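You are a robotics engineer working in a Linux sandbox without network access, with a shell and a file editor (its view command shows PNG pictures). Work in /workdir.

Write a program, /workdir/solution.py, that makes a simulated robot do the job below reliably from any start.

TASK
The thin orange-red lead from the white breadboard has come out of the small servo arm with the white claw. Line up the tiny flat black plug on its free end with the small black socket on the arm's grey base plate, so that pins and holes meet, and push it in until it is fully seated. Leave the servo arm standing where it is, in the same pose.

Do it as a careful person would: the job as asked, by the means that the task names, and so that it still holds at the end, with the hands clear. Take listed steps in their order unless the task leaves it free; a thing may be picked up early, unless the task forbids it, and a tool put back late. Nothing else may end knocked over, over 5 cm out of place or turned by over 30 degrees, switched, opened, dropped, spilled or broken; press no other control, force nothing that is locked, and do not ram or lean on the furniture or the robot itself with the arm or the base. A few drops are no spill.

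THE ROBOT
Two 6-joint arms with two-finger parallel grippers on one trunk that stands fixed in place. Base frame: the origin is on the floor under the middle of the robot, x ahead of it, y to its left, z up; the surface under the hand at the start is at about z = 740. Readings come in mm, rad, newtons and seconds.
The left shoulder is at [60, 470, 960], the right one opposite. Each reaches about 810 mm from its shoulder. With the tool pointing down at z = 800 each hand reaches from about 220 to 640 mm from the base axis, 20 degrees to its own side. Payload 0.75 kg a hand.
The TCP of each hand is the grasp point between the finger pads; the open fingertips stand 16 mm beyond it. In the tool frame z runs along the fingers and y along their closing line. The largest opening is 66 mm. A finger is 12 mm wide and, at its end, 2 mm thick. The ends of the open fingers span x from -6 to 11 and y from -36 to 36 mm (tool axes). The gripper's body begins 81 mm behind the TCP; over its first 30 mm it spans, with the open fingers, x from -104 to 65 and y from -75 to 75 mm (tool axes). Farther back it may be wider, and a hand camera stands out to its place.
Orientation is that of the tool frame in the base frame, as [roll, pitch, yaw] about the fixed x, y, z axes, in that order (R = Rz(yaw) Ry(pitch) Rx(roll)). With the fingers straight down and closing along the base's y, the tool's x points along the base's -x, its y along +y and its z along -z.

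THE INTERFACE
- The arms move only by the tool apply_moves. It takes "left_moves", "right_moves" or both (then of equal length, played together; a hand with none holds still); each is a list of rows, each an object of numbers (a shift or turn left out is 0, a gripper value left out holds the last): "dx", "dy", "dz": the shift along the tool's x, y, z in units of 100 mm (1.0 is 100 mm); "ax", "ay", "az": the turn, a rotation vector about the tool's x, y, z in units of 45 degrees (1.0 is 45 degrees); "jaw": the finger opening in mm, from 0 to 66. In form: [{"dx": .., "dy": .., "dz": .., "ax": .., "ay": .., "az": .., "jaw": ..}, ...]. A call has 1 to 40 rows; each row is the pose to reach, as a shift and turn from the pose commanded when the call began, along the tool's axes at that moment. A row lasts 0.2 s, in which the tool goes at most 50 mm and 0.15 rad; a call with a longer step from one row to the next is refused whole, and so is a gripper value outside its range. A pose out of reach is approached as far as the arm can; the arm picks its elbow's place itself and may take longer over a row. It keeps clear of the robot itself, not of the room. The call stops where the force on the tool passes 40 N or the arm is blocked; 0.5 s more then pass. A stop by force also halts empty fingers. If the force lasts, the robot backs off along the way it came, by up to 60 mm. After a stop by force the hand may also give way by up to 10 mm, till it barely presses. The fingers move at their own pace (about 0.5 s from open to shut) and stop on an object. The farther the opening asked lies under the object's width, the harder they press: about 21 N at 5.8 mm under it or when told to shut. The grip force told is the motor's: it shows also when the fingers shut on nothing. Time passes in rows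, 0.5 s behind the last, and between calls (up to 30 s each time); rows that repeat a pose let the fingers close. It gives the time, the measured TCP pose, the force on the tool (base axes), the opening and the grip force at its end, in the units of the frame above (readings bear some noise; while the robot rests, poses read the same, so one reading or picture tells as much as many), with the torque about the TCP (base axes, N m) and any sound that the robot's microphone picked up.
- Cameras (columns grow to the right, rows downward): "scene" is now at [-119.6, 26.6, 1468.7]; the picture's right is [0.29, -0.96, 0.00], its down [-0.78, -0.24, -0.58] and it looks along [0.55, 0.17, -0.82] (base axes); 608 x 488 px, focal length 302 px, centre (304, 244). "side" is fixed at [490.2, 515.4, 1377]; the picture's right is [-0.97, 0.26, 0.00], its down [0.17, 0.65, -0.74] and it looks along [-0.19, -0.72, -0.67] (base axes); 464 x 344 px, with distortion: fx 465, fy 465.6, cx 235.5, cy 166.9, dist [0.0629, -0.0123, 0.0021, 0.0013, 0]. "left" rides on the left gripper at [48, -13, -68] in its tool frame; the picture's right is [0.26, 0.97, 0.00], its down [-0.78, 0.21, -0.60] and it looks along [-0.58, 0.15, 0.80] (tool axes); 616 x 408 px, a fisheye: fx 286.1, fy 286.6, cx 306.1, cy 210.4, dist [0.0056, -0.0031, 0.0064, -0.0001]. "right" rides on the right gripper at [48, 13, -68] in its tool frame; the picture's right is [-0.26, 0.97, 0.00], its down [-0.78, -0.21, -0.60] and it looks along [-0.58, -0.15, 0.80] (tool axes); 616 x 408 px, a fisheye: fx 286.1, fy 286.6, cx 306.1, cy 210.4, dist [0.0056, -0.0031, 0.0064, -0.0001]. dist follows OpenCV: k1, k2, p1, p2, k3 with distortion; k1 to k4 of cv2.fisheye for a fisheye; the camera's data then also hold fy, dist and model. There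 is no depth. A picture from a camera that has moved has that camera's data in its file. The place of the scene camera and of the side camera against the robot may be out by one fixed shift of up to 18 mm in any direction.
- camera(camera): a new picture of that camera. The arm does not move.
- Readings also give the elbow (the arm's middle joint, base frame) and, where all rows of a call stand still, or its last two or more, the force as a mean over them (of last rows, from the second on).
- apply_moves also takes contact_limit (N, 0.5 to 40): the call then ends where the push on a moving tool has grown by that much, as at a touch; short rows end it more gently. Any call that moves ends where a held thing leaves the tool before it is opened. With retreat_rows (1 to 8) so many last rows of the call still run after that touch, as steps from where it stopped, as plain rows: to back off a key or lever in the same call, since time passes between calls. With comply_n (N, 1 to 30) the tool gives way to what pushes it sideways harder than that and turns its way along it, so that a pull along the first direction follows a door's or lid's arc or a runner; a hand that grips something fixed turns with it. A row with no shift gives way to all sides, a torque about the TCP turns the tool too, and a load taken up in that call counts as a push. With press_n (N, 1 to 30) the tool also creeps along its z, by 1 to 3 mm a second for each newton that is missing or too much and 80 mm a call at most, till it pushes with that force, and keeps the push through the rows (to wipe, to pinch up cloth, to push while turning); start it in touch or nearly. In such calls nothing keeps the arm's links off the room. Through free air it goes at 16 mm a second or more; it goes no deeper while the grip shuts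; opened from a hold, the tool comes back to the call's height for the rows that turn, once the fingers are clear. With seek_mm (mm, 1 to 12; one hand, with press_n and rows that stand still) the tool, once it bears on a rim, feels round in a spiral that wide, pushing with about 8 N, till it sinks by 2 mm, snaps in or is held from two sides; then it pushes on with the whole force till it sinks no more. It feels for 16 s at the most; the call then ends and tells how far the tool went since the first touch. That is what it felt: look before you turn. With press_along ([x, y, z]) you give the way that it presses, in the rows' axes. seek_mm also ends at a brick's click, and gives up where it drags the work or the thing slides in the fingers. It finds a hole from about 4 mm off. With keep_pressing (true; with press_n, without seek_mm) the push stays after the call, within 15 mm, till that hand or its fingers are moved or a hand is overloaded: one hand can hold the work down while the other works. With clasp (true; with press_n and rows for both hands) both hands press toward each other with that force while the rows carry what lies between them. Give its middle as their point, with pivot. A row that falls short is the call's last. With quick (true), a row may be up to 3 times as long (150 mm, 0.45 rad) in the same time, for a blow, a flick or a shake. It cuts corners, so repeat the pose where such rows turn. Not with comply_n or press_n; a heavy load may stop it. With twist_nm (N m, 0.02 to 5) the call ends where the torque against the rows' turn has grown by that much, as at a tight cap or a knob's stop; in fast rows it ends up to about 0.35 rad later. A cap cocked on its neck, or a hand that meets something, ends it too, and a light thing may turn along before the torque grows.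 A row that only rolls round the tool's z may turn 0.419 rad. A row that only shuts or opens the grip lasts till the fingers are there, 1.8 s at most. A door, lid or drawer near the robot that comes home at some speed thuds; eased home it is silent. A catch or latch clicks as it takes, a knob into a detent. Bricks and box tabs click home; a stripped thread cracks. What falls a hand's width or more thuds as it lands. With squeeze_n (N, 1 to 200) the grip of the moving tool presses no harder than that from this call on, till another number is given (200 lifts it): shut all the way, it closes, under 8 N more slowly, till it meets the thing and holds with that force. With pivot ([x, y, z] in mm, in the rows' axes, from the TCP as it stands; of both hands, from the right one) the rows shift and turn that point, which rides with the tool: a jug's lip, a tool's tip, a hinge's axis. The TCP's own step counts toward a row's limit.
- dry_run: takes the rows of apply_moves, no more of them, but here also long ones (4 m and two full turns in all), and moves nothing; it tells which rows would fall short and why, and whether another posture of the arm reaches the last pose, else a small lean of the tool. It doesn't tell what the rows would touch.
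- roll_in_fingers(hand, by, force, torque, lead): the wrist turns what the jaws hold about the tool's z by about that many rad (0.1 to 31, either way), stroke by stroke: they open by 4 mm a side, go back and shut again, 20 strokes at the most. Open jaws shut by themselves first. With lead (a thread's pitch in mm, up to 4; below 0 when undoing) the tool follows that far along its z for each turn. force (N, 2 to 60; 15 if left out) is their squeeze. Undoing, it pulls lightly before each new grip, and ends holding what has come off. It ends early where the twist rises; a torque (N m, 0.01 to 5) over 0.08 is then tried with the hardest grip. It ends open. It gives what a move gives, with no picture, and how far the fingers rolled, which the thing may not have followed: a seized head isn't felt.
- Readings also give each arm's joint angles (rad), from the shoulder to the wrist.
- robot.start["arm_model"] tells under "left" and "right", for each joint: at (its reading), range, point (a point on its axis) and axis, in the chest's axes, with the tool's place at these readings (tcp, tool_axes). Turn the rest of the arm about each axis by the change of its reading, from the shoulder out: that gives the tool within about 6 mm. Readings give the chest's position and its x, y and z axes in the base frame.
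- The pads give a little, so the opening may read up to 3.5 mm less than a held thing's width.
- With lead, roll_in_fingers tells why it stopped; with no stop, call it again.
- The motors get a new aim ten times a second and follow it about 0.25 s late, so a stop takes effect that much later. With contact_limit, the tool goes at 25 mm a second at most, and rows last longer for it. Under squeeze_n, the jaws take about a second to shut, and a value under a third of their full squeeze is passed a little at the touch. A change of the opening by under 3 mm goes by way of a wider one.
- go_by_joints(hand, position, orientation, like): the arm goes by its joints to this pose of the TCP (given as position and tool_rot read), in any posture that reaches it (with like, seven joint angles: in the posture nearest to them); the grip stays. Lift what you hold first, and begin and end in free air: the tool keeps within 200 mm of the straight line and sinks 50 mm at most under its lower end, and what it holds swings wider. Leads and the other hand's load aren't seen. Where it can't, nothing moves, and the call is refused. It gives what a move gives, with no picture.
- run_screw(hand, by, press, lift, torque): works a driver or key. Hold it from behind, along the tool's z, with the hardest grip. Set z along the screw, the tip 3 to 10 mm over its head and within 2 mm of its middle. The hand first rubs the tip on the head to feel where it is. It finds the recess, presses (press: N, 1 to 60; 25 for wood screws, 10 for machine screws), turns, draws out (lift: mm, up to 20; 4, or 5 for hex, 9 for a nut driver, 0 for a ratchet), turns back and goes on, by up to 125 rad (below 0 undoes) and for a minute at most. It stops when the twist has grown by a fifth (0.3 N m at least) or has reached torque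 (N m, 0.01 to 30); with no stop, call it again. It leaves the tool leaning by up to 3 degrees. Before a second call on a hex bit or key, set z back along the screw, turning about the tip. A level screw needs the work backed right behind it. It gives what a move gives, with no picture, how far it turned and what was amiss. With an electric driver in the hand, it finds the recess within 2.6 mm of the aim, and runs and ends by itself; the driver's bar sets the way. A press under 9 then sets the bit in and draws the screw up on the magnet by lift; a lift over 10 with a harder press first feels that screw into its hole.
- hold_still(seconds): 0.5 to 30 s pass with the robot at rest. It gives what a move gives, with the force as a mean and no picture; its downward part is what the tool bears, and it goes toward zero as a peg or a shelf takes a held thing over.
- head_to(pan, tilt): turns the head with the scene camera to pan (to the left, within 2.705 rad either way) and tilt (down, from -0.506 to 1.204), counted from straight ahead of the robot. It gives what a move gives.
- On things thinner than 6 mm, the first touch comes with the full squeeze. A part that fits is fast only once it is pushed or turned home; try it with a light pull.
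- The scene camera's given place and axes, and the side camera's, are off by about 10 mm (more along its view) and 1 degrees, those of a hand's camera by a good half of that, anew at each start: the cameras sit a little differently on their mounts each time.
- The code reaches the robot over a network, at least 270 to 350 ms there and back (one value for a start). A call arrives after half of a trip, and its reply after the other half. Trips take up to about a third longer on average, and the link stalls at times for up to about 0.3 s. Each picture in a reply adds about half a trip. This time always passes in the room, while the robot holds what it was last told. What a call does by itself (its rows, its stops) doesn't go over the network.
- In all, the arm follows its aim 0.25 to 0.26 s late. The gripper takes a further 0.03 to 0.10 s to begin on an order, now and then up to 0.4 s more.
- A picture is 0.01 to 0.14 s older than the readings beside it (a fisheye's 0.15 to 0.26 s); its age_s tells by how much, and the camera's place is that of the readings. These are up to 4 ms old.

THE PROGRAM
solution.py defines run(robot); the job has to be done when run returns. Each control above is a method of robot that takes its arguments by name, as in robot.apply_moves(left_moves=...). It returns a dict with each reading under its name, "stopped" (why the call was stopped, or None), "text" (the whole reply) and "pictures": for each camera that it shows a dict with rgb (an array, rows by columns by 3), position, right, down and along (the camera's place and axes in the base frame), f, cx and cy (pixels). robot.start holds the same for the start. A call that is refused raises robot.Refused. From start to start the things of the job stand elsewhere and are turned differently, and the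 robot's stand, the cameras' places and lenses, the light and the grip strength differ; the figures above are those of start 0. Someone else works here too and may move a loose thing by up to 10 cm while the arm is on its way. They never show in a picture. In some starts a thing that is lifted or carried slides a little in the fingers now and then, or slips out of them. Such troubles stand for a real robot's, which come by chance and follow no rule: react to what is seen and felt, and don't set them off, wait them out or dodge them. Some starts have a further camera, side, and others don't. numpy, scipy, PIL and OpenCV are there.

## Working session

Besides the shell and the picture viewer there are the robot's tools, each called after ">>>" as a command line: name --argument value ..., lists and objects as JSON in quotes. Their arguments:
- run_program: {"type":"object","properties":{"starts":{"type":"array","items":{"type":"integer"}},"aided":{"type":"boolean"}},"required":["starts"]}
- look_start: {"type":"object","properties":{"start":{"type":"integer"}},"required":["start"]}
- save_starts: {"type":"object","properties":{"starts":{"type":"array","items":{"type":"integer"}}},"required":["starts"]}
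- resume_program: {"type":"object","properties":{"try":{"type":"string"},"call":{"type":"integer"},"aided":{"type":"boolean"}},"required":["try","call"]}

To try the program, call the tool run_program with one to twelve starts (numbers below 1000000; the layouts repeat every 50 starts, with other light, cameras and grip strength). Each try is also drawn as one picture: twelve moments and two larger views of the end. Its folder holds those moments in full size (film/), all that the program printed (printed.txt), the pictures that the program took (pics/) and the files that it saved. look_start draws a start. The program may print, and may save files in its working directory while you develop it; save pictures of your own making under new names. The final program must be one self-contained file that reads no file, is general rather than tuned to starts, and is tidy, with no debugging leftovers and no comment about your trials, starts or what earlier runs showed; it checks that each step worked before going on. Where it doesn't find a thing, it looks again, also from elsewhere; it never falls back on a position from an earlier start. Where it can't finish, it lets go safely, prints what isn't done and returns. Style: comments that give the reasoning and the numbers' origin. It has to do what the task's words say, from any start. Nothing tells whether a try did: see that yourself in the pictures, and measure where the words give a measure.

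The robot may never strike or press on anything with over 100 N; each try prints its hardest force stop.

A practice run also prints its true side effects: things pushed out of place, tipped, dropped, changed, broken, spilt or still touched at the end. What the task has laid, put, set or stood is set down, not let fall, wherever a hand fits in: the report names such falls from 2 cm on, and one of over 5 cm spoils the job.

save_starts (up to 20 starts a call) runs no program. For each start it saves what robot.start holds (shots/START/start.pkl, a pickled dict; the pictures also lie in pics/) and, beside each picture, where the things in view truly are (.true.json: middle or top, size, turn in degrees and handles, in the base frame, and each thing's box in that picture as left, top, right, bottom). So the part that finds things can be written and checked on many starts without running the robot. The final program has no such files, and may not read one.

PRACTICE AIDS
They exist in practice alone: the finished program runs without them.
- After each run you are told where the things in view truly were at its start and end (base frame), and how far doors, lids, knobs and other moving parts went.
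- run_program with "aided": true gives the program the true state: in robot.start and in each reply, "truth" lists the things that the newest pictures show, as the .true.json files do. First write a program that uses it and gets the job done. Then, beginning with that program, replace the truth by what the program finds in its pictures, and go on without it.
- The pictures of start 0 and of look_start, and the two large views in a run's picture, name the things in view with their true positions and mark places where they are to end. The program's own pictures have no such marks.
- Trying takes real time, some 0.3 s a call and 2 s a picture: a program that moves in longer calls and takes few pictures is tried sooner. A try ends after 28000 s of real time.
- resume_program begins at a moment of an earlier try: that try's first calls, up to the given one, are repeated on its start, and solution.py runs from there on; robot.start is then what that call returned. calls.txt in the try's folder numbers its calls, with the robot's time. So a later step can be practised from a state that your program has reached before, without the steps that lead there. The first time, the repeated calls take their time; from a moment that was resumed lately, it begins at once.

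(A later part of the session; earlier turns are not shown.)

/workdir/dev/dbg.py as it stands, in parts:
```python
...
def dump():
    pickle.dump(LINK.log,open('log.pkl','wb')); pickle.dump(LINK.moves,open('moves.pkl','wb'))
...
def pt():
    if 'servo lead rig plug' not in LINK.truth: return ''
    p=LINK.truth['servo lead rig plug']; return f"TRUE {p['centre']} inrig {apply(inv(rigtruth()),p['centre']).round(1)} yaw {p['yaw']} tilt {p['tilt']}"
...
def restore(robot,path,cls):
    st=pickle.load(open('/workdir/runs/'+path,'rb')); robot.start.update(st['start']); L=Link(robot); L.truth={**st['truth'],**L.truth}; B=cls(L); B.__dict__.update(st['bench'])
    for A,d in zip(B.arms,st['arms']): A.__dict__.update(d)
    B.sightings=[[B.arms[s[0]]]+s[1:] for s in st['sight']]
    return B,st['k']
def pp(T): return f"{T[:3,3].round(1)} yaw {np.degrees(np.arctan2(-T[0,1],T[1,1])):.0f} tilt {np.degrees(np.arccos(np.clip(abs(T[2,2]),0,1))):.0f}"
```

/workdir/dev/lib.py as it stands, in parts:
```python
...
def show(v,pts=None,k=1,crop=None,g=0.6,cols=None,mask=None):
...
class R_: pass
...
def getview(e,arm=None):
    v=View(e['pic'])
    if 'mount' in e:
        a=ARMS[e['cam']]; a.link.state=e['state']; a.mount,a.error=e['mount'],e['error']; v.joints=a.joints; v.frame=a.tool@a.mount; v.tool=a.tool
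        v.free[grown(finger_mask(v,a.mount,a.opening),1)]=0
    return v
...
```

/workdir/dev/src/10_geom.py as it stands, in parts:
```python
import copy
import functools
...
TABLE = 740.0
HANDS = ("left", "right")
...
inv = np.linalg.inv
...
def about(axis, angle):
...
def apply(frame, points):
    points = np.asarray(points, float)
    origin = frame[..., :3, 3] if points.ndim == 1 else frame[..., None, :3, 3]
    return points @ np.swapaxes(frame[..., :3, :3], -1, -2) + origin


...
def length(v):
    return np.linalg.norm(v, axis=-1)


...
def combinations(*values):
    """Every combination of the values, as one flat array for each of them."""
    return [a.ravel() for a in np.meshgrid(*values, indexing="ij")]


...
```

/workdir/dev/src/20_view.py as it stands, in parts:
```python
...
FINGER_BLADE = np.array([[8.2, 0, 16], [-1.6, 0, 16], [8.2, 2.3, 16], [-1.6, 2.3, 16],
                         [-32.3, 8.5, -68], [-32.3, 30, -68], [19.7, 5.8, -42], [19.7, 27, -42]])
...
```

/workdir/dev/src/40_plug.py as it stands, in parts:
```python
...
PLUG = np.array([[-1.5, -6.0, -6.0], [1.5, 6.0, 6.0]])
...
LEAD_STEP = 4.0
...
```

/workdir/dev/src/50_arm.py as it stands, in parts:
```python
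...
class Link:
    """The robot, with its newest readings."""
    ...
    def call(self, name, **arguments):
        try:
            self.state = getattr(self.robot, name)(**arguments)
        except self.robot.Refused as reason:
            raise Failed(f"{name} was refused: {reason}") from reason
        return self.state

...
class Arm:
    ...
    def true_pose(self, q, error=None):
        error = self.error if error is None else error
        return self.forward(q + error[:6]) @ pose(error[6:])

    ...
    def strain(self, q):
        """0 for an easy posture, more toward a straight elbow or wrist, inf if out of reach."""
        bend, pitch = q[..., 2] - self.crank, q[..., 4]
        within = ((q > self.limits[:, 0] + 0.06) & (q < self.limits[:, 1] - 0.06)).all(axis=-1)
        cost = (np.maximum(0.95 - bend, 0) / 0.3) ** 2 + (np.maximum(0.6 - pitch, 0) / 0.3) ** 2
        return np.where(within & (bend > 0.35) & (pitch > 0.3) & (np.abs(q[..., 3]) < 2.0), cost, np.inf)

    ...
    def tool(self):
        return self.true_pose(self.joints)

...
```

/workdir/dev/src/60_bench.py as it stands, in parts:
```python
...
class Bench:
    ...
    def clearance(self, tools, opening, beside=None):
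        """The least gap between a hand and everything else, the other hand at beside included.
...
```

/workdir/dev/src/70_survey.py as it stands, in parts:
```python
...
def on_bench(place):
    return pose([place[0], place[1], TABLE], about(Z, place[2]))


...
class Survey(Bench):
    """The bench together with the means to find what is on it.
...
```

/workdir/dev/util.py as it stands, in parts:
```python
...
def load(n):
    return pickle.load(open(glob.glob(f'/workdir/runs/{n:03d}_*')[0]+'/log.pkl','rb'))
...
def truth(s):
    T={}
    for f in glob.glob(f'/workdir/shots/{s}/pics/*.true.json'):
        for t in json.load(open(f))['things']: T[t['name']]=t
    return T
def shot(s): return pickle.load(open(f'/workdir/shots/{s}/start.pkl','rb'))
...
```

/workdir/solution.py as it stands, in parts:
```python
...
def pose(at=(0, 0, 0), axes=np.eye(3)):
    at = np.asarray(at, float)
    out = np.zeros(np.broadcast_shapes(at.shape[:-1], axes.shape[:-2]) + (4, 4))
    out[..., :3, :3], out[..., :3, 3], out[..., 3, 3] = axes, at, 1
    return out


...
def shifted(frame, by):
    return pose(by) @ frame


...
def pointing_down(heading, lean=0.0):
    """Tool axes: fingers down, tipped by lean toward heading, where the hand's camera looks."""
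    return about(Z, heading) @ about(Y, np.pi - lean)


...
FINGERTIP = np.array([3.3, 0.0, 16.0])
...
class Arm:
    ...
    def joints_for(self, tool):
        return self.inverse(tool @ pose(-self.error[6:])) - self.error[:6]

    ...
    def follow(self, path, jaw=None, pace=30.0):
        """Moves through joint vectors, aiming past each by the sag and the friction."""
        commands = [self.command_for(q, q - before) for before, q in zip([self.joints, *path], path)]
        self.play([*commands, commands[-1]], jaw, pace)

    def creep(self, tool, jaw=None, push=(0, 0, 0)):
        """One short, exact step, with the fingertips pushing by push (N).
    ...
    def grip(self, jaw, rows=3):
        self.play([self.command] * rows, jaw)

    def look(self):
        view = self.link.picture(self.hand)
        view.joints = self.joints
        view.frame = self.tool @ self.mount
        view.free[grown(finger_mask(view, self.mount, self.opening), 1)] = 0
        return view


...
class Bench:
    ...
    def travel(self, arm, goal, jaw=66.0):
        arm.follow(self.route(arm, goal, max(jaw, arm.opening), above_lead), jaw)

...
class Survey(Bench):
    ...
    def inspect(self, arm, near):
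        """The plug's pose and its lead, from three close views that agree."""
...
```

```bash
cd /workdir/dev; cat > t1.py <<'E'
from lib import *
L=load(24)
st=pickle.load(open('/workdir/runs/024_start7/s.pkl','rb')); plug,lead=st['k']['plug'],st['k']['lead']
print((lead-plug[:3,3])[::3].round(0).astype(int).tolist())
ims=[show(getview(L[i]),g=0.9) for i in (11,12)]
cv2.imwrite('/tmp/a.png',np.hstack(ims))
E
python t1.py
```

```text
[[0, 0, 6], [3, 1, 17], [13, 3, 23], [24, 2, 19], [33, -1, 12], [40, -8, 6], [45, -17, 0], [49, -28, -4], [54, -39, -5], [61, -48, -4], [69, -57, -3], [80, -62, -2], [92, -64, -2], [104, -63, -3], [115, -59, -5]]
```

View /tmp/a.png

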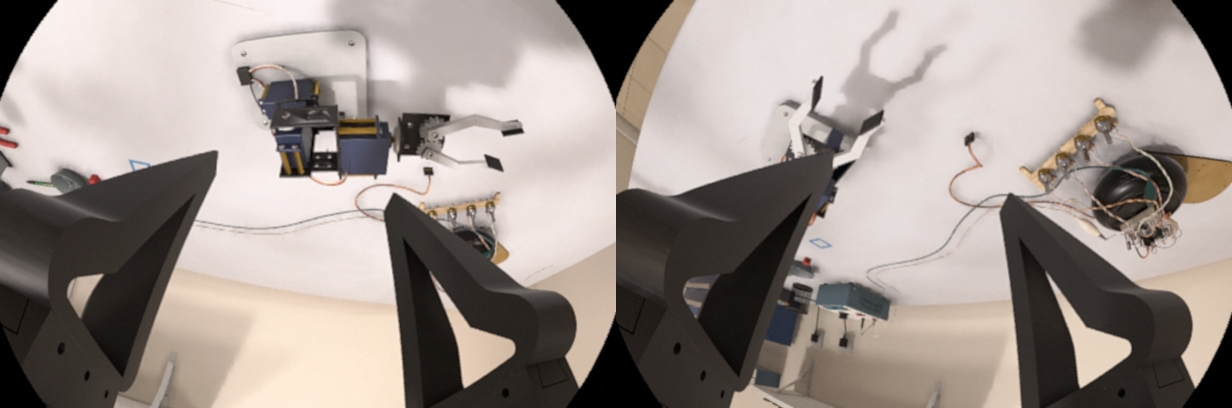

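```bash
cd /workdir/dev; cat > y3.py <<'E'
def run(robot):
    B,K=restore(robot,'024_start7/s.pkl',Survey); L=B.link; A=B.arms[0]; plug,lead=K['plug'],K['lead']; home=lead
    def grasp(lead,k):
        t=lead[k+2]-lead[k-2]; h=np.arctan2(t[1],t[0]); h=(h+0.6+np.pi/2)%np.pi-np.pi/2-0.6
        return pose([*lead[k][:2],max(743.,lead[k][2]-4)],pointing_down(h,0.6))@pose(-FINGERTIP)
    try:
        for k in (10,17,25,33):
          for D in ([20,-110,0],[0,0,0]):
            T=grasp(lead,min(k,len(lead)-3)); G=shifted(grasp(home,min(k,len(lead)-3)),D); G[2,3]=T[2,3]
            B.travel(A,shifted(T,[0,0,45]),16)
            for z in (25,10,5,2,0,0): A.creep(shifted(T,[0,0,z]))
            A.grip(0,5); w=A.opening
            A.follow([A.joints_for(shifted(T,[0,0,8])),A.joints_for(shifted(G,[0,0,8]))],pace=8); A.creep(G); A.creep(G); A.look(); a=pt()
            A.grip(12,5); A.follow([A.joints_for(shifted(G,[0,0,60]))],pace=10); A.grip(66); A.look(); print(k,D,w,a[:27],a[-20:],'->',pt()[:27],pt()[-20:])
            plug,lead=B.inspect(A,np.array(L.truth['servo lead rig plug']['centre'])); print('   ',pp(plug),len(lead))
    finally: dump()
E
cat src/*.py dbg.py y3.py > ../solution.py
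```

```text
(no output)
```

>>> resume_program --try "024_start7" --call 39 --aided true

```text
start 7: the program crashed; ended at 360 s after 146 calls; force stops 1, the hardest at 40 N; side effects: none; picture: runs/025_start7/film.png
truly, at the start (base frame, mm): servo lead rig plug middle [501.0, 182.0, 746.0], turned -157.0 degrees; servo claw rig middle [433.0, 1.0, 765.0], turned 112.0 degrees; claw turntable middle [436.0, 2.0, 815.0], turned to -0.0 degrees (shut -75.0, open 75.0); claw boom middle [424.0, 48.0, 826.0], turned to -0.0 degrees (shut -25.0, open 50.0); claw wrist middle [401.0, 96.0, 815.0], turned to 0.0 degrees (shut -75.0, open 75.0); claw thumb middle [363.0, 122.0, 828.0], turned to 17.5 degrees (shut 0.0, open 35.0); claw finger middle [399.0, 137.0, 828.0], turned to 17.5 degrees (shut 0.0, open 35.0); pan knob middle [524.0, 319.0, 769.0], turned to 0.0 degrees (shut -150.0, open 150.0); roll knob middle [544.0, 294.0, 769.0], turned to -0.0 degrees (shut -150.0, open 150.0); tilt knob middle [563.0, 269.0, 769.0], turned to -50.0 degrees (shut -150.0, open 150.0); claw knob middle [583.0, 244.0, 769.0], turned to 0.0 degrees (shut -150.0, open 150.0); knob board middle [572.0, 287.0, 760.0], turned -52.0 degrees; crocodile clip middle [600.0, 362.0, 800.0], turned -142.0 degrees; claw wire middle [616.0, 344.0, 798.0]; roll wire middle [603.0, 366.0, 793.0]; pan wire middle [605.0, 365.0, 794.0]
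truly, at the end (base frame, mm): servo lead rig plug middle [563.0, 134.0, 746.0], turned 164.0 degrees; servo claw rig middle [433.0, 1.0, 765.0], turned 112.0 degrees; claw turntable middle [436.0, 2.0, 815.0], turned to 2.3 degrees (shut -75.0, open 75.0); claw boom middle [424.0, 43.0, 807.0], turned to -24.5 degrees (shut -25.0, open 50.0); servo lead middle [664.0, 202.0, 757.0]; claw wrist middle [403.0, 82.0, 774.0], turned to 0.0 degrees (shut -75.0, open 75.0); green test lead middle [781.0, -60.0, 763.0]; claw knob middle [583.0, 244.0, 769.0], turned to 0.0 degrees (shut -150.0, open 150.0); claw finger middle [399.0, 125.0, 771.0], turned to 17.5 degrees (shut 0.0, open 35.0); tilt knob middle [563.0, 269.0, 769.0], turned to -50.0 degrees (shut -150.0, open 150.0); claw thumb middle [363.0, 109.0, 771.0], turned to 17.5 degrees (shut 0.0, open 35.0); knob board middle [572.0, 287.0, 760.0], turned -52.0 degrees; white test lead middle [829.0, -89.0, 762.0]; crocodile clip middle [658.0, 288.0, 793.0], turned -142.0 degrees; roll knob middle [544.0, 294.0, 769.0], turned to -0.0 degrees (shut -150.0, open 150.0); pan knob middle [524.0, 319.0, 769.0], turned to 0.0 degrees (shut -150.0, open 150.0)
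truly, parts that move: claw turntable turns from -75 (shut) to 75 (open) degrees: -0 at the start, -0 to 2.3 on the way, 2.3 at the end; claw boom turns from -25 (shut) to 50 (open) degrees: -0 at the start, -24.5 to -0 on the way, -24.5 at the end; claw wrist turns from -75 (shut) to 75 (open) degrees: 0 at the start, 0 to 0 on the way, 0 at the end; claw thumb turns from 0 (shut) to 35 (open) degrees: 17.5 at the start, 17.5 to 17.5 on the way, 17.5 at the end; claw finger turns from 0 (shut) to 35 (open) degrees: 17.5 at the start, 17.5 to 17.5 on the way, 17.5 at the end; pan knob turns from -150 (shut) to 150 (open) degrees: 0 at the start, 0 to 0 on the way, 0 at the end; roll knob turns from -150 (shut) to 150 (open) degrees: -0 at the start, -0 to -0 on the way, -0 at the end; tilt knob turns from -150 (shut) to 150 (open) degrees: -50 at the start, -50 to -50 on the way, -50 at the end
89.3 746.1] yaw -0 tilt 1 43
17 [20, -110, 0] 0.7 TRUE [522.0, 82.0, 747.0] i ] yaw -177.0 tilt 22 -> TRUE [516.0, 76.0, 746.0] i  ] yaw -149.0 tilt 2
    [511.4  69.5 747. ] yaw 31 tilt 1 44
17 [0, 0, 0] 0.7 TRUE [499.0, 190.0, 748.0]  ] yaw -178.0 tilt 29 -> TRUE [493.0, 187.0, 746.0]   ] yaw -173.0 tilt 2
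    [489.9 182.6 747. ] yaw 7 tilt 1 43
25 [20, -110, 0] 0.0 TRUE [529.0, 93.0, 746.0] i . ] yaw 168.0 tilt 9 -> TRUE [522.0, 92.0, 746.0] i  ] yaw -161.0 tilt 3
    [517.6  86.8 746.9] yaw 19 tilt 3 12
25 [0, 0, 0] 1.5 TRUE [502.0, 193.0, 749.0]  ] yaw -178.0 tilt 13 -> TRUE [503.0, 194.0, 746.0]  . ] yaw 178.0 tilt 5
    [499.8 188.9 747.6] yaw 177 tilt 4 46
  [141] ['left hand out of reach, approached as far as the arm can: row 21 (row 21: joint 2 at its end (1 is at the shoulder); short by 7.0 mm and 0.017 rad)']
  [143] ['left hand out of reach, approached as far as the arm can: row 1 (row 1: joint 2 at its end (1 is at the shoulder); short by 6.0 mm and 0.017 rad)']
  [146] ['stops so far: 1, the hardest at 40 N', 'stopped in row 11 (left hand): the force on the tool passed its limit at 40 N (the readings are from after the stop); the commanded pose is now the measured one']
Traceback (most recent call last):
  File "solution.py", line 1086, in run
    A.grip(12,5); A.follow([A.joints_for(shifted(G,[0,0,60]))],pace=10); A.grip(66); A.look(); print(k,D,w,a[:27],a[-20:],'->',pt()[:27],pt()[-20:])
                  ~~~~~~~~^^^^^^^^^^^^^^^^^^^^^^^^^^^^^^^^^^^^^^^^^^^^^
  File "solution.py", line 686, in follow
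    self.play([*commands, commands[-1]], jaw, pace)
    ~~~~~~~~~^^^^^^^^^^^^^^^^^^^^^^^^^^^^^^^^^^^^^^
  File "solution.py", line 1054, in _logged
    _play(self,commands,*a,**k); self.link.moves.append(dict(hand=self.hand,n=self.link.n,t=self.link.state['t'],c0=c0,q0=q0,c=np.array(commands),q=self.joints,F=self.reading('ft_force'),w=self.opening,tag=sys._getframe(1).f_code.co_name))
    ~~~~~^^^^^^^^^^^^^^^^^^^^^^
  File "solution.py", line 680, in play
    raise Failed(f"the {self.hand} hand was stopped: {reply['stopped']}")
<run_path>.Failed: the left hand was stopped: stopped in row 11 (left hand): the force on the tool passed its limit at 40 N (the readings are from after the stop); the commanded pose is now the measured one
```

```bash
cd /workdir/dev; head -5 ../runs/025_start7/printed.txt; cat > t1.py <<'E'
from lib import *
L=load(25); M=pickle.load(open('/workdir/runs/025_start7/moves.pkl','rb'))
st=pickle.load(open('/workdir/runs/024_start7/s.pkl','rb'))
r=R_(); r.start=shot(7); B=Survey(Link(r)); B.__dict__.update(st['bench']); A=B.arms[0]; A.__dict__.update(st['arms'][0])
print(A.limits.T, A.crank, A.lengths)
last=None
for e in L:
    c=e['truth']['claw finger']['centre']
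    if c!=last: print(e['n'],c); last=c
for m in M:
    T=A.true_pose(m['q']); c=B.clearance(T,m['w'])
    if c<8 or m['n']>138 or length(np.array(m['F']))>22: print(m['n'],m['tag'],round(float(c)),apply(T,FINGERTIP).round(),m['q'][:3],m['c'][-1][:3],m['F'],A.strain(m['q']).round(1))
E
python t1.py
```

```text
10 [20, -110, 0] 0.4 TRUE [521.0, 82.0, 746.0] i . ] yaw 177.0 tilt 2 -> TRUE [519.0, 85.0, 746.0] i  ] yaw -136.0 tilt 1
    [515.4  79.5 745.9] yaw 44 tilt 1 44
10 [0, 0, 0] 0.7 TRUE [504.0, 196.0, 747.0]   ] yaw 179.0 tilt 11 -> TRUE [506.0, 195.0, 746.0]  . ] yaw 179.0 tilt 0
    [503.4 189.3 746.1] yaw -0 tilt 1 43
17 [20, -110, 0] 0.7 TRUE [522.0, 82.0, 747.0] i ] yaw -177.0 tilt 22 -> TRUE [516.0, 76.0, 746.0] i  ] yaw -149.0 tilt 2
[[-3.05 -1.82  0.03 -3.05 -1.83 -3.05]
 [ 3.05  1.22  3.11  3.05  2.2   3.05]] 0.1958760146151738 [305.85 300.02 199.71]
12 [399.0, 137.0, 828.0]
34 [399.0, 125.0, 771.0]
4 creep 6 [525. 178. 765.] [0.62 0.65 1.74] [0.62 0.65 1.74] [0.1, -0.7, 5.0] inf
5 creep 6 [525. 178. 762.] [0.62 0.66 1.74] [0.62 0.66 1.74] [-0.7, -1.0, 6.3] inf
6 creep 6 [525. 179. 759.] [0.62 0.67 1.74] [0.62 0.66 1.73] [-4.1, 1.1, 6.0] inf
7 creep 6 [525. 180. 759.] [0.62 0.67 1.74] [0.62 0.64 1.73] [-2.4, 2.7, -1.4] inf
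8 grip 6 [525. 179. 759.] [0.62 0.67 1.74] [0.62 0.64 1.73] [-2.8, 2.3, -0.5] inf
9 follow 0 [543.  72. 766.] [0.77 0.87 1.29] [0.77 0.87 1.26] [-15.4, 17.7, 5.2] 0.1
10 creep -2 [543.  72. 758.] [0.77 0.88 1.29] [0.77 0.88 1.26] [-14.0, 14.3, 7.5] 0.1
11 creep -1 [544.  70. 758.] [0.77 0.89 1.28] [0.77 0.88 1.25] [-15.0, 15.9, 5.2] 0.1
13 grip -1 [543.  69. 758.] [0.77 0.89 1.27] [0.77 0.88 1.25] [-1.2, 2.1, -0.6] 0.1
19 follow 30 [495.  81. 836.] [0.83 0.74 1.21] [0.83 0.69 1.21] [18.0, -19.4, -4.2] 0.0
23 follow 3 [540.  91. 804.] [0.82 0.84 1.19] [0.82 0.83 1.2 ] [1.7, -1.3, 5.7] 0.0
24 creep -4 [540.  92. 787.] [0.82 0.87 1.2 ] [0.82 0.87 1.2 ] [4.7, -4.2, 6.0] 0.0
25 creep -4 [540.  92. 771.] [0.82 0.9  1.21] [0.82 0.9  1.2 ] [5.1, -5.1, 5.4] 0.0
26 creep -9 [539.  91. 763.] [0.82 0.92 1.2 ] [0.82 0.91 1.19] [-15.2, 18.2, 5.7] 0.0
27 creep -9 [540.  90. 763.] [0.82 0.92 1.2 ] [0.82 0.89 1.2 ] [10.3, -11.5, 0.1] 0.0
28 creep -6 [540.  91. 761.] [0.82 0.92 1.2 ] [0.82 0.92 1.2 ] [1.6, -1.8, 4.4] 0.0
29 creep -5 [539.  92. 760.] [0.82 0.92 1.2 ] [0.82 0.9  1.2 ] [10.7, -12.2, -2.2] 0.0
30 grip -4 [538.  92. 759.] [0.82 0.92 1.2 ] [0.82 0.9  1.2 ] [9.4, -11.7, 0.0] 0.0
31 follow 6 [525. 179. 765.] [0.62 0.65 1.74] [0.62 0.61 1.74] [12.6, -11.8, -9.1] inf
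32 creep 7 [526. 179. 759.] [0.62 0.67 1.74] [0.62 0.66 1.74] [-1.4, -1.1, 5.7] inf
33 creep 6 [524. 179. 757.] [0.62 0.67 1.74] [0.62 0.62 1.74] [6.3, -4.1, -8.6] inf
35 grip 6 [525. 179. 758.] [0.62 0.67 1.74] [0.62 0.62 1.74] [6.5, -5.4, -5.4] inf
47 creep -2 [545. 163. 754.] [0.43 0.78 1.52] [0.43 0.77 1.51] [-3.6, 3.1, 6.5] 0.1
48 creep -8 [543. 163. 747.] [0.43 0.79 1.52] [0.43 0.78 1.51] [-16.3, 7.0, 7.1] 0.1
49 creep -9 [544. 162. 746.] [0.43 0.8  1.51] [0.43 0.79 1.5 ] [-16.9, 6.6, 5.7] 0.1
50 creep -10 [544. 163. 746.] [0.42 0.8  1.51] [0.43 0.79 1.51] [-7.0, 4.6, 7.9] 0.1
51 creep -10 [546. 162. 745.] [0.43 0.8  1.51] [0.43 0.8  1.52] [5.0, -0.3, 5.8] 0.1
52 grip -10 [545. 162. 745.] [0.43 0.8  1.51] [0.43 0.8  1.52] [-4.8, 2.7, 8.1] 0.1
53 follow 27 [559.  55. 750.] [0.6  0.98 1.1 ] [0.6  0.98 1.08] [-20.9, 15.0, 5.8] 0.0
54 creep 23 [560.  54. 746.] [0.6  1.   1.09] [0.6  0.99 1.08] [-20.5, 13.9, 9.7] 0.0
58 follow 42 [560.  54. 800.] [0.6  0.9  1.09] [0.6  0.84 1.09] [25.1, -15.3, -6.1] 0.0
59 grip 35 [559.  54. 800.] [0.6  0.9  1.09] [0.6  0.84 1.09] [22.9, -14.2, -7.6] 0.0
61 follow 38 [515.  95. 807.] [0.51 0.8  1.25] [0.5  0.75 1.26] [20.4, -11.6, -7.3] 0.0
63 follow 25 [490.  74. 833.] [0.84 0.75 1.18] [0.85 0.75 1.17] [-14.0, 18.1, -0.4] 0.0
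65 follow 33 [522. 104. 803.] [0.42 0.94 1.07] [0.42 0.93 1.06] [-21.8, 8.4, 4.7] 0.1
68 creep 2 [559.  70. 766.] [0.7  0.88 1.25] [0.7  0.87 1.25] [-11.3, 11.4, 6.3] 0.3
69 creep -2 [558.  70. 750.] [0.7  0.91 1.25] [0.7  0.9  1.25] [-13.9, 13.9, 6.7] 0.5
70 creep -2 [559.  70. 748.] [0.7  0.92 1.25] [0.7  0.91 1.24] [-14.0, 11.9, 6.5] 0.5
71 creep -2 [560.  68. 747.] [0.7  0.92 1.25] [0.7  0.91 1.25] [4.6, -4.4, 5.0] 0.5
72 creep -2 [560.  69. 746.] [0.7  0.92 1.25] [0.7  0.92 1.25] [2.0, -1.6, 7.6] 0.6
73 creep -2 [560.  68. 746.] [0.7  0.92 1.25] [0.7  0.92 1.24] [-3.7, 2.8, 5.0] 0.6
74 grip -2 [559.  68. 746.] [0.7  0.92 1.25] [0.7  0.92 1.24] [-8.8, 7.8, 3.3] 0.5
75 follow -4 [541. 163. 751.] [0.43 0.78 1.54] [0.43 0.73 1.54] [17.5, -7.7, -9.1] 0.1
76 creep -4 [541. 162. 746.] [0.43 0.79 1.54] [0.43 0.78 1.54] [4.7, -1.8, 5.6] 0.2
77 creep -4 [541. 163. 746.] [0.43 0.79 1.54] [0.43 0.78 1.53] [-16.8, 5.9, 7.9] 0.2
79 grip -5 [541. 163. 746.] [0.43 0.79 1.54] [0.43 0.78 1.53] [-1.4, 1.9, 1.0] 0.2
85 follow 34 [500. 192. 812.] [0.43 0.92 0.93] [0.43 0.91 0.93] [-26.9, 11.8, 1.5] 0.5
87 follow 41 [497. 187. 811.] [0.63 0.66 1.4 ] [0.63 0.6  1.41] [19.1, -13.1, -3.9] 0.0
91 creep 8 [545. 135. 751.] [0.52 0.79 1.5 ] [0.52 0.79 1.48] [-13.9, 8.2, 8.0] 0.6
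92 creep 7 [546. 134. 748.] [0.52 0.8  1.49] [0.52 0.8  1.48] [-14.3, 9.1, 7.6] 0.6
93 creep 6 [549. 133. 745.] [0.52 0.81 1.49] [0.52 0.81 1.48] [-11.2, 8.6, 9.4] 0.7
94 creep 6 [550. 132. 746.] [0.52 0.81 1.49] [0.52 0.81 1.49] [2.4, 0.2, 8.8] 0.7
95 creep 6 [550. 132. 746.] [0.52 0.81 1.49] [0.52 0.81 1.49] [5.1, -1.0, 8.6] 0.7
96 grip 7 [549. 132. 746.] [0.52 0.81 1.49] [0.52 0.81 1.49] [1.2, -0.7, 7.8] 0.7
97 follow 16 [572.  26. 747.] [0.65 1.08 0.92] [0.65 1.07 0.9 ] [-23.8, 17.9, 6.9] 0.6
98 creep 17 [574.  24. 746.] [0.65 1.09 0.91] [0.65 1.08 0.9 ] [-23.6, 16.5, 11.4] 0.6
102 follow 30 [574.  27. 799.] [0.65 0.99 0.92] [0.65 0.93 0.92] [23.9, -17.9, -8.6] 0.6
103 grip 29 [573.  27. 798.] [0.65 0.99 0.92] [0.65 0.93 0.92] [26.1, -19.5, -5.0] 0.6
105 follow 27 [515. 112. 804.] [0.52 0.71 1.46] [0.51 0.66 1.45] [19.4, -11.6, -6.4] 0.0
107 follow 30 [527. 119. 800.] [0.39 0.94 1.09] [0.39 0.93 1.07] [-23.5, 8.9, 3.4] 0.0
113 creep -2 [543.  89. 770.] [0.73 0.81 1.39] [0.73 0.8  1.38] [-3.9, 2.8, 6.4] 0.4
114 creep -6 [542.  89. 765.] [0.73 0.82 1.39] [0.73 0.81 1.38] [-4.5, 3.7, 6.4] 0.5
115 creep -6 [542.  90. 761.] [0.72 0.82 1.39] [0.73 0.82 1.38] [-11.9, 10.9, 6.0] 0.5
116 creep -4 [542.  90. 759.] [0.73 0.83 1.39] [0.73 0.82 1.38] [-11.0, 10.0, 6.7] 0.5
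117 creep -4 [543.  90. 759.] [0.73 0.83 1.39] [0.73 0.78 1.38] [-4.1, 3.5, -6.4] 0.5
118 grip -5 [543.  90. 760.] [0.73 0.83 1.39] [0.73 0.78 1.38] [4.8, -2.7, -1.3] 0.5
119 follow 6 [522. 179. 768.] [0.65 0.65 1.73] [0.65 0.6  1.74] [13.4, -11.6, -8.8] 0.9
120 creep 4 [522. 180. 764.] [0.65 0.66 1.73] [0.65 0.66 1.73] [1.0, -1.1, 5.8] 1.0
121 creep 4 [523. 179. 763.] [0.65 0.66 1.73] [0.65 0.66 1.74] [2.3, -3.8, 4.3] 1.0
123 grip 4 [522. 179. 762.] [0.65 0.66 1.73] [0.65 0.66 1.74] [1.7, -2.8, -1.1] inf
129 follow 25 [499. 186. 810.] [0.72 0.8  1.17] [0.72 0.8  1.16] [-18.6, 17.5, 2.2] 0.0
131 follow 27 [505. 202. 810.] [0.38 0.7  1.36] [0.38 0.65 1.37] [22.4, -8.7, -4.8] 0.0
137 creep 14 [571. 110. 746.] [0.69 0.9  1.3 ] [0.69 0.9  1.29] [-16.8, 15.3, 8.1] 0.2
138 creep 14 [571. 109. 745.] [0.69 0.9  1.29] [0.69 0.9  1.28] [-15.8, 13.4, 11.0] 0.2
139 creep 15 [572. 109. 746.] [0.69 0.91 1.29] [0.69 0.9  1.3 ] [3.7, -4.1, 8.3] 0.3
140 grip 15 [573. 109. 745.] [0.69 0.91 1.29] [0.69 0.9  1.3 ] [-2.8, 1.3, 7.7] 0.3
141 follow 22 [600.  23. 751.] [0.76 1.22 0.62] [0.78 1.31 0.41] [-25.8, 26.3, 5.6] inf
142 creep 21 [601.  22. 748.] [0.76 1.23 0.61] [0.78 1.33 0.4 ] [8.3, -7.4, 4.0] inf
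143 creep 20 [600.  22. 747.] [0.76 1.23 0.62] [0.79 1.34 0.38] [6.4, -7.8, 3.1] inf
145 grip 20 [600.  22. 746.] [0.76 1.23 0.62] [0.79 1.34 0.38] [7.2, -5.8, 0.1] inf
```

```bash
cd /workdir/dev; cat > t1.py <<'E'
from lib import *
for f in sorted(glob.glob('/workdir/runs/0[12]*/moves.pkl')):
    M=pickle.load(open(f,'rb'))
    for h in HANDS:
        r=np.array([(m['q'][2]-0.196,length(np.array(m['F']))) for m in M if m['hand']==h and 'F' in m]).reshape(-1,2)
        r=r[r[:,0]<1.2]
        if len(r)>2: k=r[:,1]*np.sin(r[:,0]); i=k.argmax(); print(f[14:25],h[0],len(r),'max F sin %.1f at bend %.2f'%(k[i],r[i,0]),'minbend %.2f maxF %.0f'%(r[:,0].min(),r[:,1].max()))
E
python t1.py; cat reach.py | head -40
```

```text
from lib import *
B=np.array([[-104,-27,-135,-30,27,-85],[-35,-75,-111,35,75,-81],[30,-30,-100,65,30,-62],[-35,-38,-230,45,38,-111]],float).reshape(-1,2,3)
def boxpts(b,s=14):
    g=np.stack(np.meshgrid(*[np.linspace(lo,hi,int((hi-lo)/s)+2) for lo,hi in b.T],indexing='ij'),-1).reshape(-1,3)
    return g[((g==b[0])|(g==b[1])).any(1)]
BODY=np.vstack([boxpts(b) for b in B])
def fingerpts(op):
    P=[np.linspace(a,b,10) for part in (FINGER_BLADE,) for a,b in itertools.combinations(part,2) if abs(a[2]-b[2])>1]+[FINGER_ROOT]
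    P=np.vstack(P)+[0,op/2,0]; return np.vstack([P,P*[1,-1,1]])
def dist(P,boxes):
    d=np.maximum(boxes[:,0]-P[:,None],P[:,None]-boxes[:,1]); return (np.linalg.norm(np.maximum(d,0),axis=2)+np.minimum(d.max(2),0)).min(1)
OB=np.vstack([RIG[1:],CLAW])
FP={op:fingerpts(op) for op in (8,12,18,22)}
def clear(T,rig,op):
    M=inv(rig)@T; f=apply(M,FP[op]); b=apply(M,BODY)
    return min(dist(f,OB).min(),dist(b,np.vstack([OB,PLATE])).min()-3,b[:,2].min()-5)
ARM={h:fakearm(h) for h in HANDS}
def reach(a,T):
    q=a.inverse(T); w=np.linalg.norm(T[:3,3]-199.7*T[:3,2]-a.shoulder)
    ok=(q>a.limits[:,0]+.06).all() and (q<a.limits[:,1]-.06).all() and q[4]>.25
    return w if ok else 999
def options(rig,plug,mis=(0,0)):
    out={}
    for h,a in ARM.items():
        for kind,hs,hp,ops in (('n',(0,),(0,2),(18,22)),('f',(1,3),(1,3),(8,12))):
            for lean in np.radians(np.arange(-10,51,5)):
                G=lambda k,m=0:pose([0,0,0],pointing_down(k*np.pi/2+m,lean))@pose(-FINGERTIP)
                m=np.radians(mis[kind=='f'])
                rs=[(reach(a,T),k) for k in hs for T in [rig@pose([-52,21,22])@G(k)] if reach(a,T)<640 and clear(T,rig,ops[0])>2]
                if not rs: continue
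                rp=[(reach(a,T),k) for k in hp for mm in {0,m,-m} for T in [plug@G(k,mm)] if reach(a,T)<640 and clear(T,rig,ops[1])>4]
                if rp:
                    c=(round(max(min(rs)[0],min(rp)[0])),h[0],round(np.degrees(lean)),min(rs)[1],round(min(rp)[0]),round(min(rs)[0]))
                    out[kind]=min(out.get(kind,(999,)),c)
    return out
S=[(414,-9,-151,517,95,15),(406,-114,-22,390,66,-50),(391,-72,-109,413,40,-84),(468,-194,42,422,-70,41),(445,-194,-107,376,93,7),(359,-158,98,381,77,31),(475,-115,-103,341,33,133),(433,1,112,501,182,-157),(448,-88,-63,435,144,71),(523,-168,-73,397,-14,-20),(441,-59,-17,408,172,26),(465,-59,40,419,208,49),(369,-105,75,411,97,-97),(459,-60,-50,334,-57,102),(396,-113,-87,416,80,-91),(473,-77,-105,320,96,-55),(386,-99,29,416,111,-100),(447,-98,-148,347,-22,-37),(405,-70,-175,457,115,85)]
def mk(s): return pose([s[0],s[1],740],turn(z=np.radians(s[2]))),pose([s[3],s[4],746],turn(z=np.radians(s[5])))
if __name__=='__main__':
    for i,s in enumerate(S): print(i,options(*mk(s)),'   |',options(*mk(s),mis=(8,25)))Traceback (most recent call last):
  File "/workdir/dev/t1.py", line 5, in <module>
    r=np.array([(m['q'][2]-0.196,length(np.array(m['F']))) for m in M if m['hand']==h and 'F' in m]).reshape(-1,2)
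                                                                         ~^^^^^^^^
TypeError: tuple indices must be integers or slices, not str
```

```bash
cd /workdir/dev; sed -i "s/if m\['hand'\]==h and/if isinstance(m,dict) and m['hand']==h and/" t1.py; python t1.py
```

```text
020_start15 l 4 max F sin 22.7 at bend 0.95 minbend 0.75 maxF 28
020_start15 r 3 max F sin 22.4 at bend 1.08 minbend 0.90 maxF 25
021_start0/ l 7 max F sin 21.0 at bend 1.08 minbend 0.56 maxF 29
021_start0/ r 3 max F sin 19.1 at bend 0.72 minbend 0.72 maxF 29
021_start13 l 4 max F sin 18.3 at bend 1.10 minbend 0.48 maxF 31
021_start13 r 3 max F sin 18.5 at bend 0.95 minbend 0.94 maxF 23
021_start17 l 6 max F sin 20.0 at bend 1.04 minbend 0.82 maxF 23
021_start17 r 4 max F sin 22.1 at bend 1.06 minbend 0.81 maxF 27
021_start5/ l 6 max F sin 19.1 at bend 1.00 minbend 0.67 maxF 27
021_start5/ r 3 max F sin 18.0 at bend 0.96 minbend 0.59 maxF 22
021_start7/ l 5 max F sin 23.2 at bend 1.04 minbend 0.77 maxF 30
023_start5/ l 22 max F sin 21.3 at bend 0.89 minbend 0.51 maxF 31
024_start7/ l 4 max F sin 20.5 at bend 0.92 minbend 0.82 maxF 27
025_start7/ l 66 max F sin 23.3 at bend 0.89 minbend 0.41 maxF 37
```

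```bash
cd /workdir/dev; cat > src/80_grips.py <<'E'


# ---------------------------------------------------------------- choosing a grip
# Costs are squares of a risk over the amount at which it begins to matter, so a grip
# that costs under 1 is easy and one that costs over 3 is doubtful.

SEATS = pose([-52.0, 21.0, 22.0], about(Z, np.array([0, np.pi])))  # it fits either way round
FLAT, EDGEWISE = 3.0, 12.0  # the plug's width between the fingers
Grip = collections.namedtuple("Grip", "cost arm tool opening held width")


def tilted(held, angle):
    """The held plug, turned about the fingers' closing line through the middle of its foot."""
    foot = apply(held, [0, 0, -6])
    return pose(foot, about(Y, angle)) @ pose(-foot) @ held


def lead_cost(tools, openings, width, lead):
    """The cost of the fingers shoving the lead aside on their way in, which tips the plug."""
    x, y, z = np.moveaxis(apply(inv(tools), lead[2:]), -1, 0)
    back, half = FINGERTIP[2] - z, openings[:, None] / 2
    # The wedge that a finger of FINGER_BLADE sweeps as it comes in and shuts.
    depth = np.min([back, x + 1.6 + 0.365 * back, 8.2 + 0.2 * back - x,
                    np.abs(y) - np.minimum(half, width / 2 + 0.1 * back), half + 2.3 + 0.42 * back - np.abs(y)], axis=0)
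    lever = 6 + LEAD_STEP * np.arange(2, len(lead))
    return ((np.maximum(depth + 2, 0) / lever).max(axis=1) / 0.15) ** 2


class Planner(Survey):
    """Picks grips that suit both the place where the plug lies and the socket."""

    def effort(self, arm, tools, opening, least):
        """The cost of each tool pose; inf where it is out of reach or leaves less room than least."""
        cost = arm.strain(arm.joints_for(tools))
        able = np.isfinite(cost)
        gap = self.clearance(tools[able], opening)
        cost[able] += np.where(gap < least, np.inf, (np.maximum(least + 8 - gap, 0) / 6) ** 2)
        return cost

    def seat_costs(self, arm, held, width):
        """For both seats, the cost of each hold, with room to rock the plug by 10 degrees."""
        costs = [self.effort(arm, self.rig @ SEATS[:, None] @ inv(tilted(held, angle)), width + 5, 2.0)
                 for angle in np.radians([0, -10, 10])]
        return 0.6 * costs[0] + 0.2 * np.minimum(costs[1:], 4).sum(axis=0)

    def ways_to_hold(self, arm, width, lead):
        """Costs, tool poses, openings and holds that fit the socket; lead and tools in the plug's axes."""
        flat = width == FLAT
        heading, lean, slide = combinations(np.radians([0, 180]) + flat * np.pi / 2, np.radians(np.arange(-35, 56, 5)),
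                                            (-2.5, 0, 2.5) if flat else [0])
        # The tips cover the plug's middle, and their lower corner stays 3 mm above its foot.
        tips = np.c_[slide if flat else 2 * np.sin(lean), 0 * lean, np.maximum(-1.5, 6 * np.abs(np.sin(lean)) - 3)]
        held = inv(pose(axes=about(Z, heading)) @ pose(tips, pointing_down(0, lean)) @ pose(-FINGERTIP))
        cost = self.seat_costs(arm, held, width).min(axis=0) + (slide / 6) ** 2
        # Held flat, the plug is half hidden from the camera; but then the shutting fingers
        # can swing it into line, so the hand may come at it askew.
        swings = np.radians(np.stack(combinations([0], *[np.arange(-45, 46, 15) if flat else [0]] * 2), axis=1))
        k, s = combinations(np.flatnonzero(np.isfinite(cost)), np.flatnonzero(length(swings) < 0.8))
        tools = pose(axes=Rotation.from_rotvec(swings).as_matrix())[s] @ inv(held[k])
        openings = np.abs(tools[:, :3, 1]) @ (PLUG[1] - PLUG[0]) + 8
        cost = cost[k] + 0.7 * flat + (length(swings[s]) / 0.55) ** 2 + lead_cost(tools, openings, width, lead)
        good = cost < 8
        return cost[good], tools[good], openings[good], held[k][good]

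    def plan_grip(self, plug, lead, arms):
        best = Grip(np.inf, *[None] * 5)
        floor = min(apply(plug, list(itertools.product(*PLUG.T)))[:, 2].min(), TABLE + 2)
        for arm, width in itertools.product(arms, (EDGEWISE, FLAT)):
            cost, tools, openings, held = self.ways_to_hold(arm, width, apply(inv(plug), lead))
            tools = plug @ tools
            # Where the plug has fallen over, the bench keeps the tips from going as deep.
            lifts = np.maximum(floor + 0.5 - apply(tools, FINGER_BLADE[:4])[..., 2].min(axis=1), 0)
            tools = shifted(tools, lifts[:, None] * [0, 0, 1])
            cost = cost + (lifts / 2.5) ** 2 + self.effort(arm, tools, 20, 7.0)
            if len(cost) and cost.min() < best.cost:
                k = np.argmin(cost)
                best = Grip(cost[k], arm, tools[k], openings[k], shifted(held[k], -lifts[k] * tools[k, 2, :3]), width)
        return best
E
sed -i 's/^import copy/import collections\nimport copy/' src/10_geom.py
sed -i 's/(bend > 0.35)/(bend > 0.6)/' src/50_arm.py
cat > t_plan.py <<'E'
from lib import *
import time
S={0:(414,-9,-151,517,95,15),1:(406,-114,-22,390,66,-50),2:(391,-72,-109,413,40,-84),3:(468,-194,42,422,-70,41),4:(445,-194,-107,376,93,7),5:(359,-158,98,381,77,31),6:(475,-115,-103,341,33,133),7:(433,1,112,501,182,-157),8:(448,-88,-63,435,144,71),9:(523,-168,-73,397,-14,-20),10:(441,-59,-17,408,172,26),11:(465,-59,40,419,208,49),12:(369,-105,75,411,97,-97),13:(459,-60,-50,334,-57,102),14:(396,-113,-87,416,80,-91),15:(473,-77,-105,320,96,-55),16:(386,-99,29,416,111,-100),17:(447,-98,-148,347,-22,-37),19:(405,-70,-175,457,115,85)}
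def lead_of(run):
    k=pickle.load(open(f'/workdir/runs/{run}/s.pkl','rb'))['k']; l=apply(inv(k['plug']),k['lead'])
    return l*[-np.sign(l[6,0]),np.sign(l[15,1]),1]
CURL,STRAIGHT=lead_of('023_start5'),lead_of('024_start7')
r=R_(); r.start=shot(7); DISCS={s:np.array(truth(s)['knob board']['centre'][:2])+76 if 'knob board' in truth(s) else np.array([650,310]) for s in S}
def setup(s,disc,cls=None):
    B=(cls or Planner)(Link(r)); B.rig=on_bench([s[0],s[1],np.radians(s[2])]); B.controller=on_bench([*disc,0])
    plug=pose([s[3],s[4],746],about(Z,np.radians(s[5]))); e=apply(inv(plug),B.controller[:3,3])
    return B,plug,apply(plug,(CURL if e[0]>0 else STRAIGHT)*[1,np.sign(e[1]),1])
def desc(g,plug):
    if g.arm is None: return 'none'
    z=g.tool[:3,2]; return f"{g.cost:.1f} {g.arm.hand} w{g.width:.0f} lean {np.degrees(np.arcsin(-g.tool[2,0])):.0f} open {g.opening:.0f}"
if __name__=='__main__':
    for i,s in S.items():
        B,plug,lead=setup(s,DISCS[i]); t=time.time(); g=B.plan_grip(plug,lead,B.arms); t=time.time()-t
        w=[B.ways_to_hold(a,wd,apply(inv(plug),lead))[0] for a in B.arms for wd in (EDGEWISE,FLAT)]
        print(i,desc(g,plug),'| socket',[round(float(c.min()),1) if len(c) else None for c in w],round(t,1))
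E
python t_plan.py
```

```text
0 3.9 left w3 lean -20 open 14 | socket [None, 3.1, None, None] 0.1
1 0.9 left w3 lean 45 open 11 | socket [0.0, 0.8, 0.0, 2.6] 0.3
2 0.3 left w12 lean 45 open 20 | socket [0.1, 3.1, 2.8, 3.0] 0.2
3 0.7 right w12 lean 10 open 20 | socket [None, None, 0.7, 0.7] 0.4
4 3.3 right w3 lean 19 open 14 | socket [None, None, 1.4, 2.5] 0.1
5 none | socket [None, None, 0.0, 1.3] 0.2
6 3.4 right w3 lean -25 open 11 | socket [None, None, None, 3.2] 0.1
7 none | socket [None, None, 0.0, 1.2] 0.1
8 0.9 left w12 lean 25 open 20 | socket [0.3, None, None, 3.0] 0.1
9 3.2 right w3 lean -25 open 14 | socket [None, None, None, 3.0] 0.1
10 0.2 left w12 lean -20 open 20 | socket [0.0, 0.7, 0.0, 3.0] 0.3
11 2.5 left w3 lean 36 open 17 | socket [None, 2.0, 0.3, 1.2] 0.2
12 none | socket [None, None, 0.5, 1.0] 0.2
13 0.4 left w12 lean 20 open 20 | socket [0.4, None, None, 3.0] 0.1
14 0.1 left w12 lean 45 open 20 | socket [0.0, None, 1.6, 3.0] 0.1
15 none | socket [None, None, None, None] 0.1
16 2.1 left w3 lean 30 open 11 | socket [None, 1.9, 0.4, 0.8] 0.2
17 3.0 right w3 lean 24 open 14 | socket [None, None, None, 2.8] 0.1
19 3.0 right w3 lean 38 open 19 | socket [None, None, 2.3, 0.7] 0.1
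```

```bash
cd /workdir/dev; sed -i 's/(bend > 0.6)/(bend > 0.5)/' src/50_arm.py; cat > y3.py <<'E'
def run(robot):
    B,K=restore(robot,'023_start5/s.pkl',Survey); L=B.link; A=B.arms[0]; plug,lead=K['plug'],K['lead']
    def st(): A.look(); p=L.truth['servo lead rig plug']; return f"w {A.opening} yaw {p['yaw']} tilt {p['tilt']} z {p['centre'][2]};"
    try:
        for phi in (10,20,-30,40):
            yaw=np.arctan2(-plug[0,1],plug[1,1]); yaw=(yaw+1.2)%np.pi-1.2
            T=pose(plug[:3,3]-[0,0,1],pointing_down(yaw+np.radians(phi),-0.4))@pose(-FINGERTIP)
            B.travel(A,T@pose([0,0,-45]),20)
            for z in (25,10,5,2,0,0): A.creep(T@pose([0,0,-z]))
            s=st(); A.grip(0,5); s+=st()
            A.follow([A.joints_for(shifted(T,[0,0,15]))],pace=8); s+=st()
            A.follow([A.joints_for(shifted(T,[-40,-40,15]))],pace=8); L.call('hold_still',seconds=30); s+=st()
            A.follow([A.joints_for(shifted(T,[0,0,5]))],pace=8); A.creep(T); A.creep(T); s+=st()
            A.grip(20,5); A.follow([A.joints_for(T@pose([0,0,-60]))],pace=10); A.grip(66); print(phi,s,st())
            plug,lead=B.inspect(A,np.array(L.truth['servo lead rig plug']['centre']))
    finally: dump()
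E
cat src/*.py dbg.py y3.py > ../solution.py
```

```text
(no output)
```

>>> resume_program --try "023_start5" --call 37 --aided true

```text
start 5: the program ran to its end; ended at 403 s after 116 calls; force stops 0; side effects: claw finger was changed; picture: runs/026_start5/film.png
truly, at the start (base frame, mm): servo lead rig plug middle [381.0, 77.0, 746.0], turned 31.0 degrees; servo claw rig middle [359.0, -158.0, 765.0], turned 98.0 degrees; claw finger middle [359.0, -18.0, 828.0], turned to 17.5 degrees (shut 0.0, open 35.0); claw turntable middle [363.0, -158.0, 815.0], turned to -0.0 degrees (shut -75.0, open 75.0); claw thumb middle [319.0, -24.0, 828.0], turned to 17.5 degrees (shut 0.0, open 35.0); claw boom middle [361.0, -111.0, 826.0], turned to -0.0 degrees (shut -25.0, open 50.0); claw wrist middle [351.0, -58.0, 815.0], turned to 0.0 degrees (shut -75.0, open 75.0); tilt knob middle [513.0, 219.0, 769.0], turned to -50.0 degrees (shut -150.0, open 150.0); roll knob middle [494.0, 244.0, 769.0], turned to -0.0 degrees (shut -150.0, open 150.0); claw knob middle [533.0, 194.0, 769.0], turned to 0.0 degrees (shut -150.0, open 150.0); pan knob middle [474.0, 269.0, 769.0], turned to 0.0 degrees (shut -150.0, open 150.0); servo lead middle [543.0, 157.0, 761.0]; knob board middle [522.0, 237.0, 760.0], turned -52.0 degrees; crocodile clip middle [550.0, 312.0, 800.0], turned -142.0 degrees; claw wire middle [566.0, 294.0, 798.0]; crocodile clip middle [608.0, 238.0, 793.0], turned -142.0 degrees
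truly, at the end (base frame, mm): servo lead rig plug middle [377.0, 66.0, 747.0], turned 0.0 degrees; servo claw rig middle [357.0, -162.0, 765.0], turned 100.0 degrees; claw finger middle [344.0, -25.0, 822.0], turned to 35.0 degrees (shut 0.0, open 35.0); servo lead middle [534.0, 156.0, 763.0]; claw wrist middle [333.0, -65.0, 810.0], turned to 0.5 degrees (shut -75.0, open 75.0); claw thumb middle [288.0, -43.0, 823.0], turned to 35.0 degrees (shut 0.0, open 35.0); knob board middle [522.0, 237.0, 760.0], turned -52.0 degrees; claw boom middle [352.0, -115.0, 824.0], turned to -2.6 degrees (shut -25.0, open 50.0); crocodile clip middle [608.0, 238.0, 793.0], turned -142.0 degrees; claw turntable middle [361.0, -161.0, 815.0], turned to 7.4 degrees (shut -75.0, open 75.0); crocodile clip middle [550.0, 312.0, 800.0], turned -142.0 degrees; pan wire middle [555.0, 315.0, 794.0]; weight disc middle [598.0, 313.0, 768.0], turned -102.0 degrees; stripboard middle [475.0, -645.0, 748.0], turned -84.0 degrees; breadboard middle [634.0, 321.0, 806.0], turned -142.0 degrees; pliers middle [557.0, -665.0, 748.0], turned -94.0 degrees
truly, parts that move: claw finger turns from 0 (shut) to 35 (open) degrees: 17.5 at the start, 17.4 to 35 on the way, 35 at the end; claw turntable turns from -75 (shut) to 75 (open) degrees: -0 at the start, -0 to 9 on the way, 7.4 at the end; claw thumb turns from 0 (shut) to 35 (open) degrees: 17.5 at the start, 17.4 to 35 on the way, 35 at the end; claw boom turns from -25 (shut) to 50 (open) degrees: -0 at the start, -6.2 to 0.1 on the way, -2.6 at the end; claw wrist turns from -75 (shut) to 75 (open) degrees: 0 at the start, 0 to 0.5 on the way, 0.5 at the end; tilt knob turns from -150 (shut) to 150 (open) degrees: -50 at the start, -50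 to -50 on the way, -50 at the end; roll knob turns from -150 (shut) to 150 (open) degrees: -0 at the start, -0 to -0 on the way, -0 at the end; claw knob turns from -150 (shut) to 150 (open) degrees: 0 at the start, 0 to 0 on the way, 0 at the end
10 w 20.2 yaw 31.0 tilt 2 z 746.0;w 11.5 yaw 31.0 tilt 2 z 747.0;w 11.5 yaw 31.0 tilt 2 z 763.0;w 11.5 yaw 31.0 tilt 2 z 763.0;w 11.5 yaw 31.0 tilt 2 z 747.0; w 65.9 yaw 31.0 tilt 4 z 746.0;
20 w 20.2 yaw 31.0 tilt 4 z 746.0;w 11.2 yaw 29.0 tilt 2 z 747.0;w 11.2 yaw 29.0 tilt 2 z 762.0;w 11.2 yaw 29.0 tilt 2 z 769.0;w 11.2 yaw 29.0 tilt 2 z 747.0; w 65.9 yaw 28.0 tilt 5 z 746.0;
-30 w 20.2 yaw 28.0 tilt 5 z 746.0;w 10.8 yaw 30.0 tilt 4 z 746.0;w 10.8 yaw 30.0 tilt 3 z 763.0;w 10.8 yaw 31.0 tilt 3 z 755.0;w 10.8 yaw 31.0 tilt 3 z 746.0; w 65.5 yaw 30.0 tilt 6 z 746.0;
40 w 19.8 yaw 30.0 tilt 6 z 746.0;w 2.2 yaw -21.0 tilt 3 z 747.0;w 2.2 yaw -21.0 tilt 2 z 762.0;w 2.2 yaw -20.0 tilt 2 z 766.0;w 2.2 yaw -20.0 tilt 2 z 746.0; w 65.9 yaw 0.0 tilt 8 z 747.0;
```

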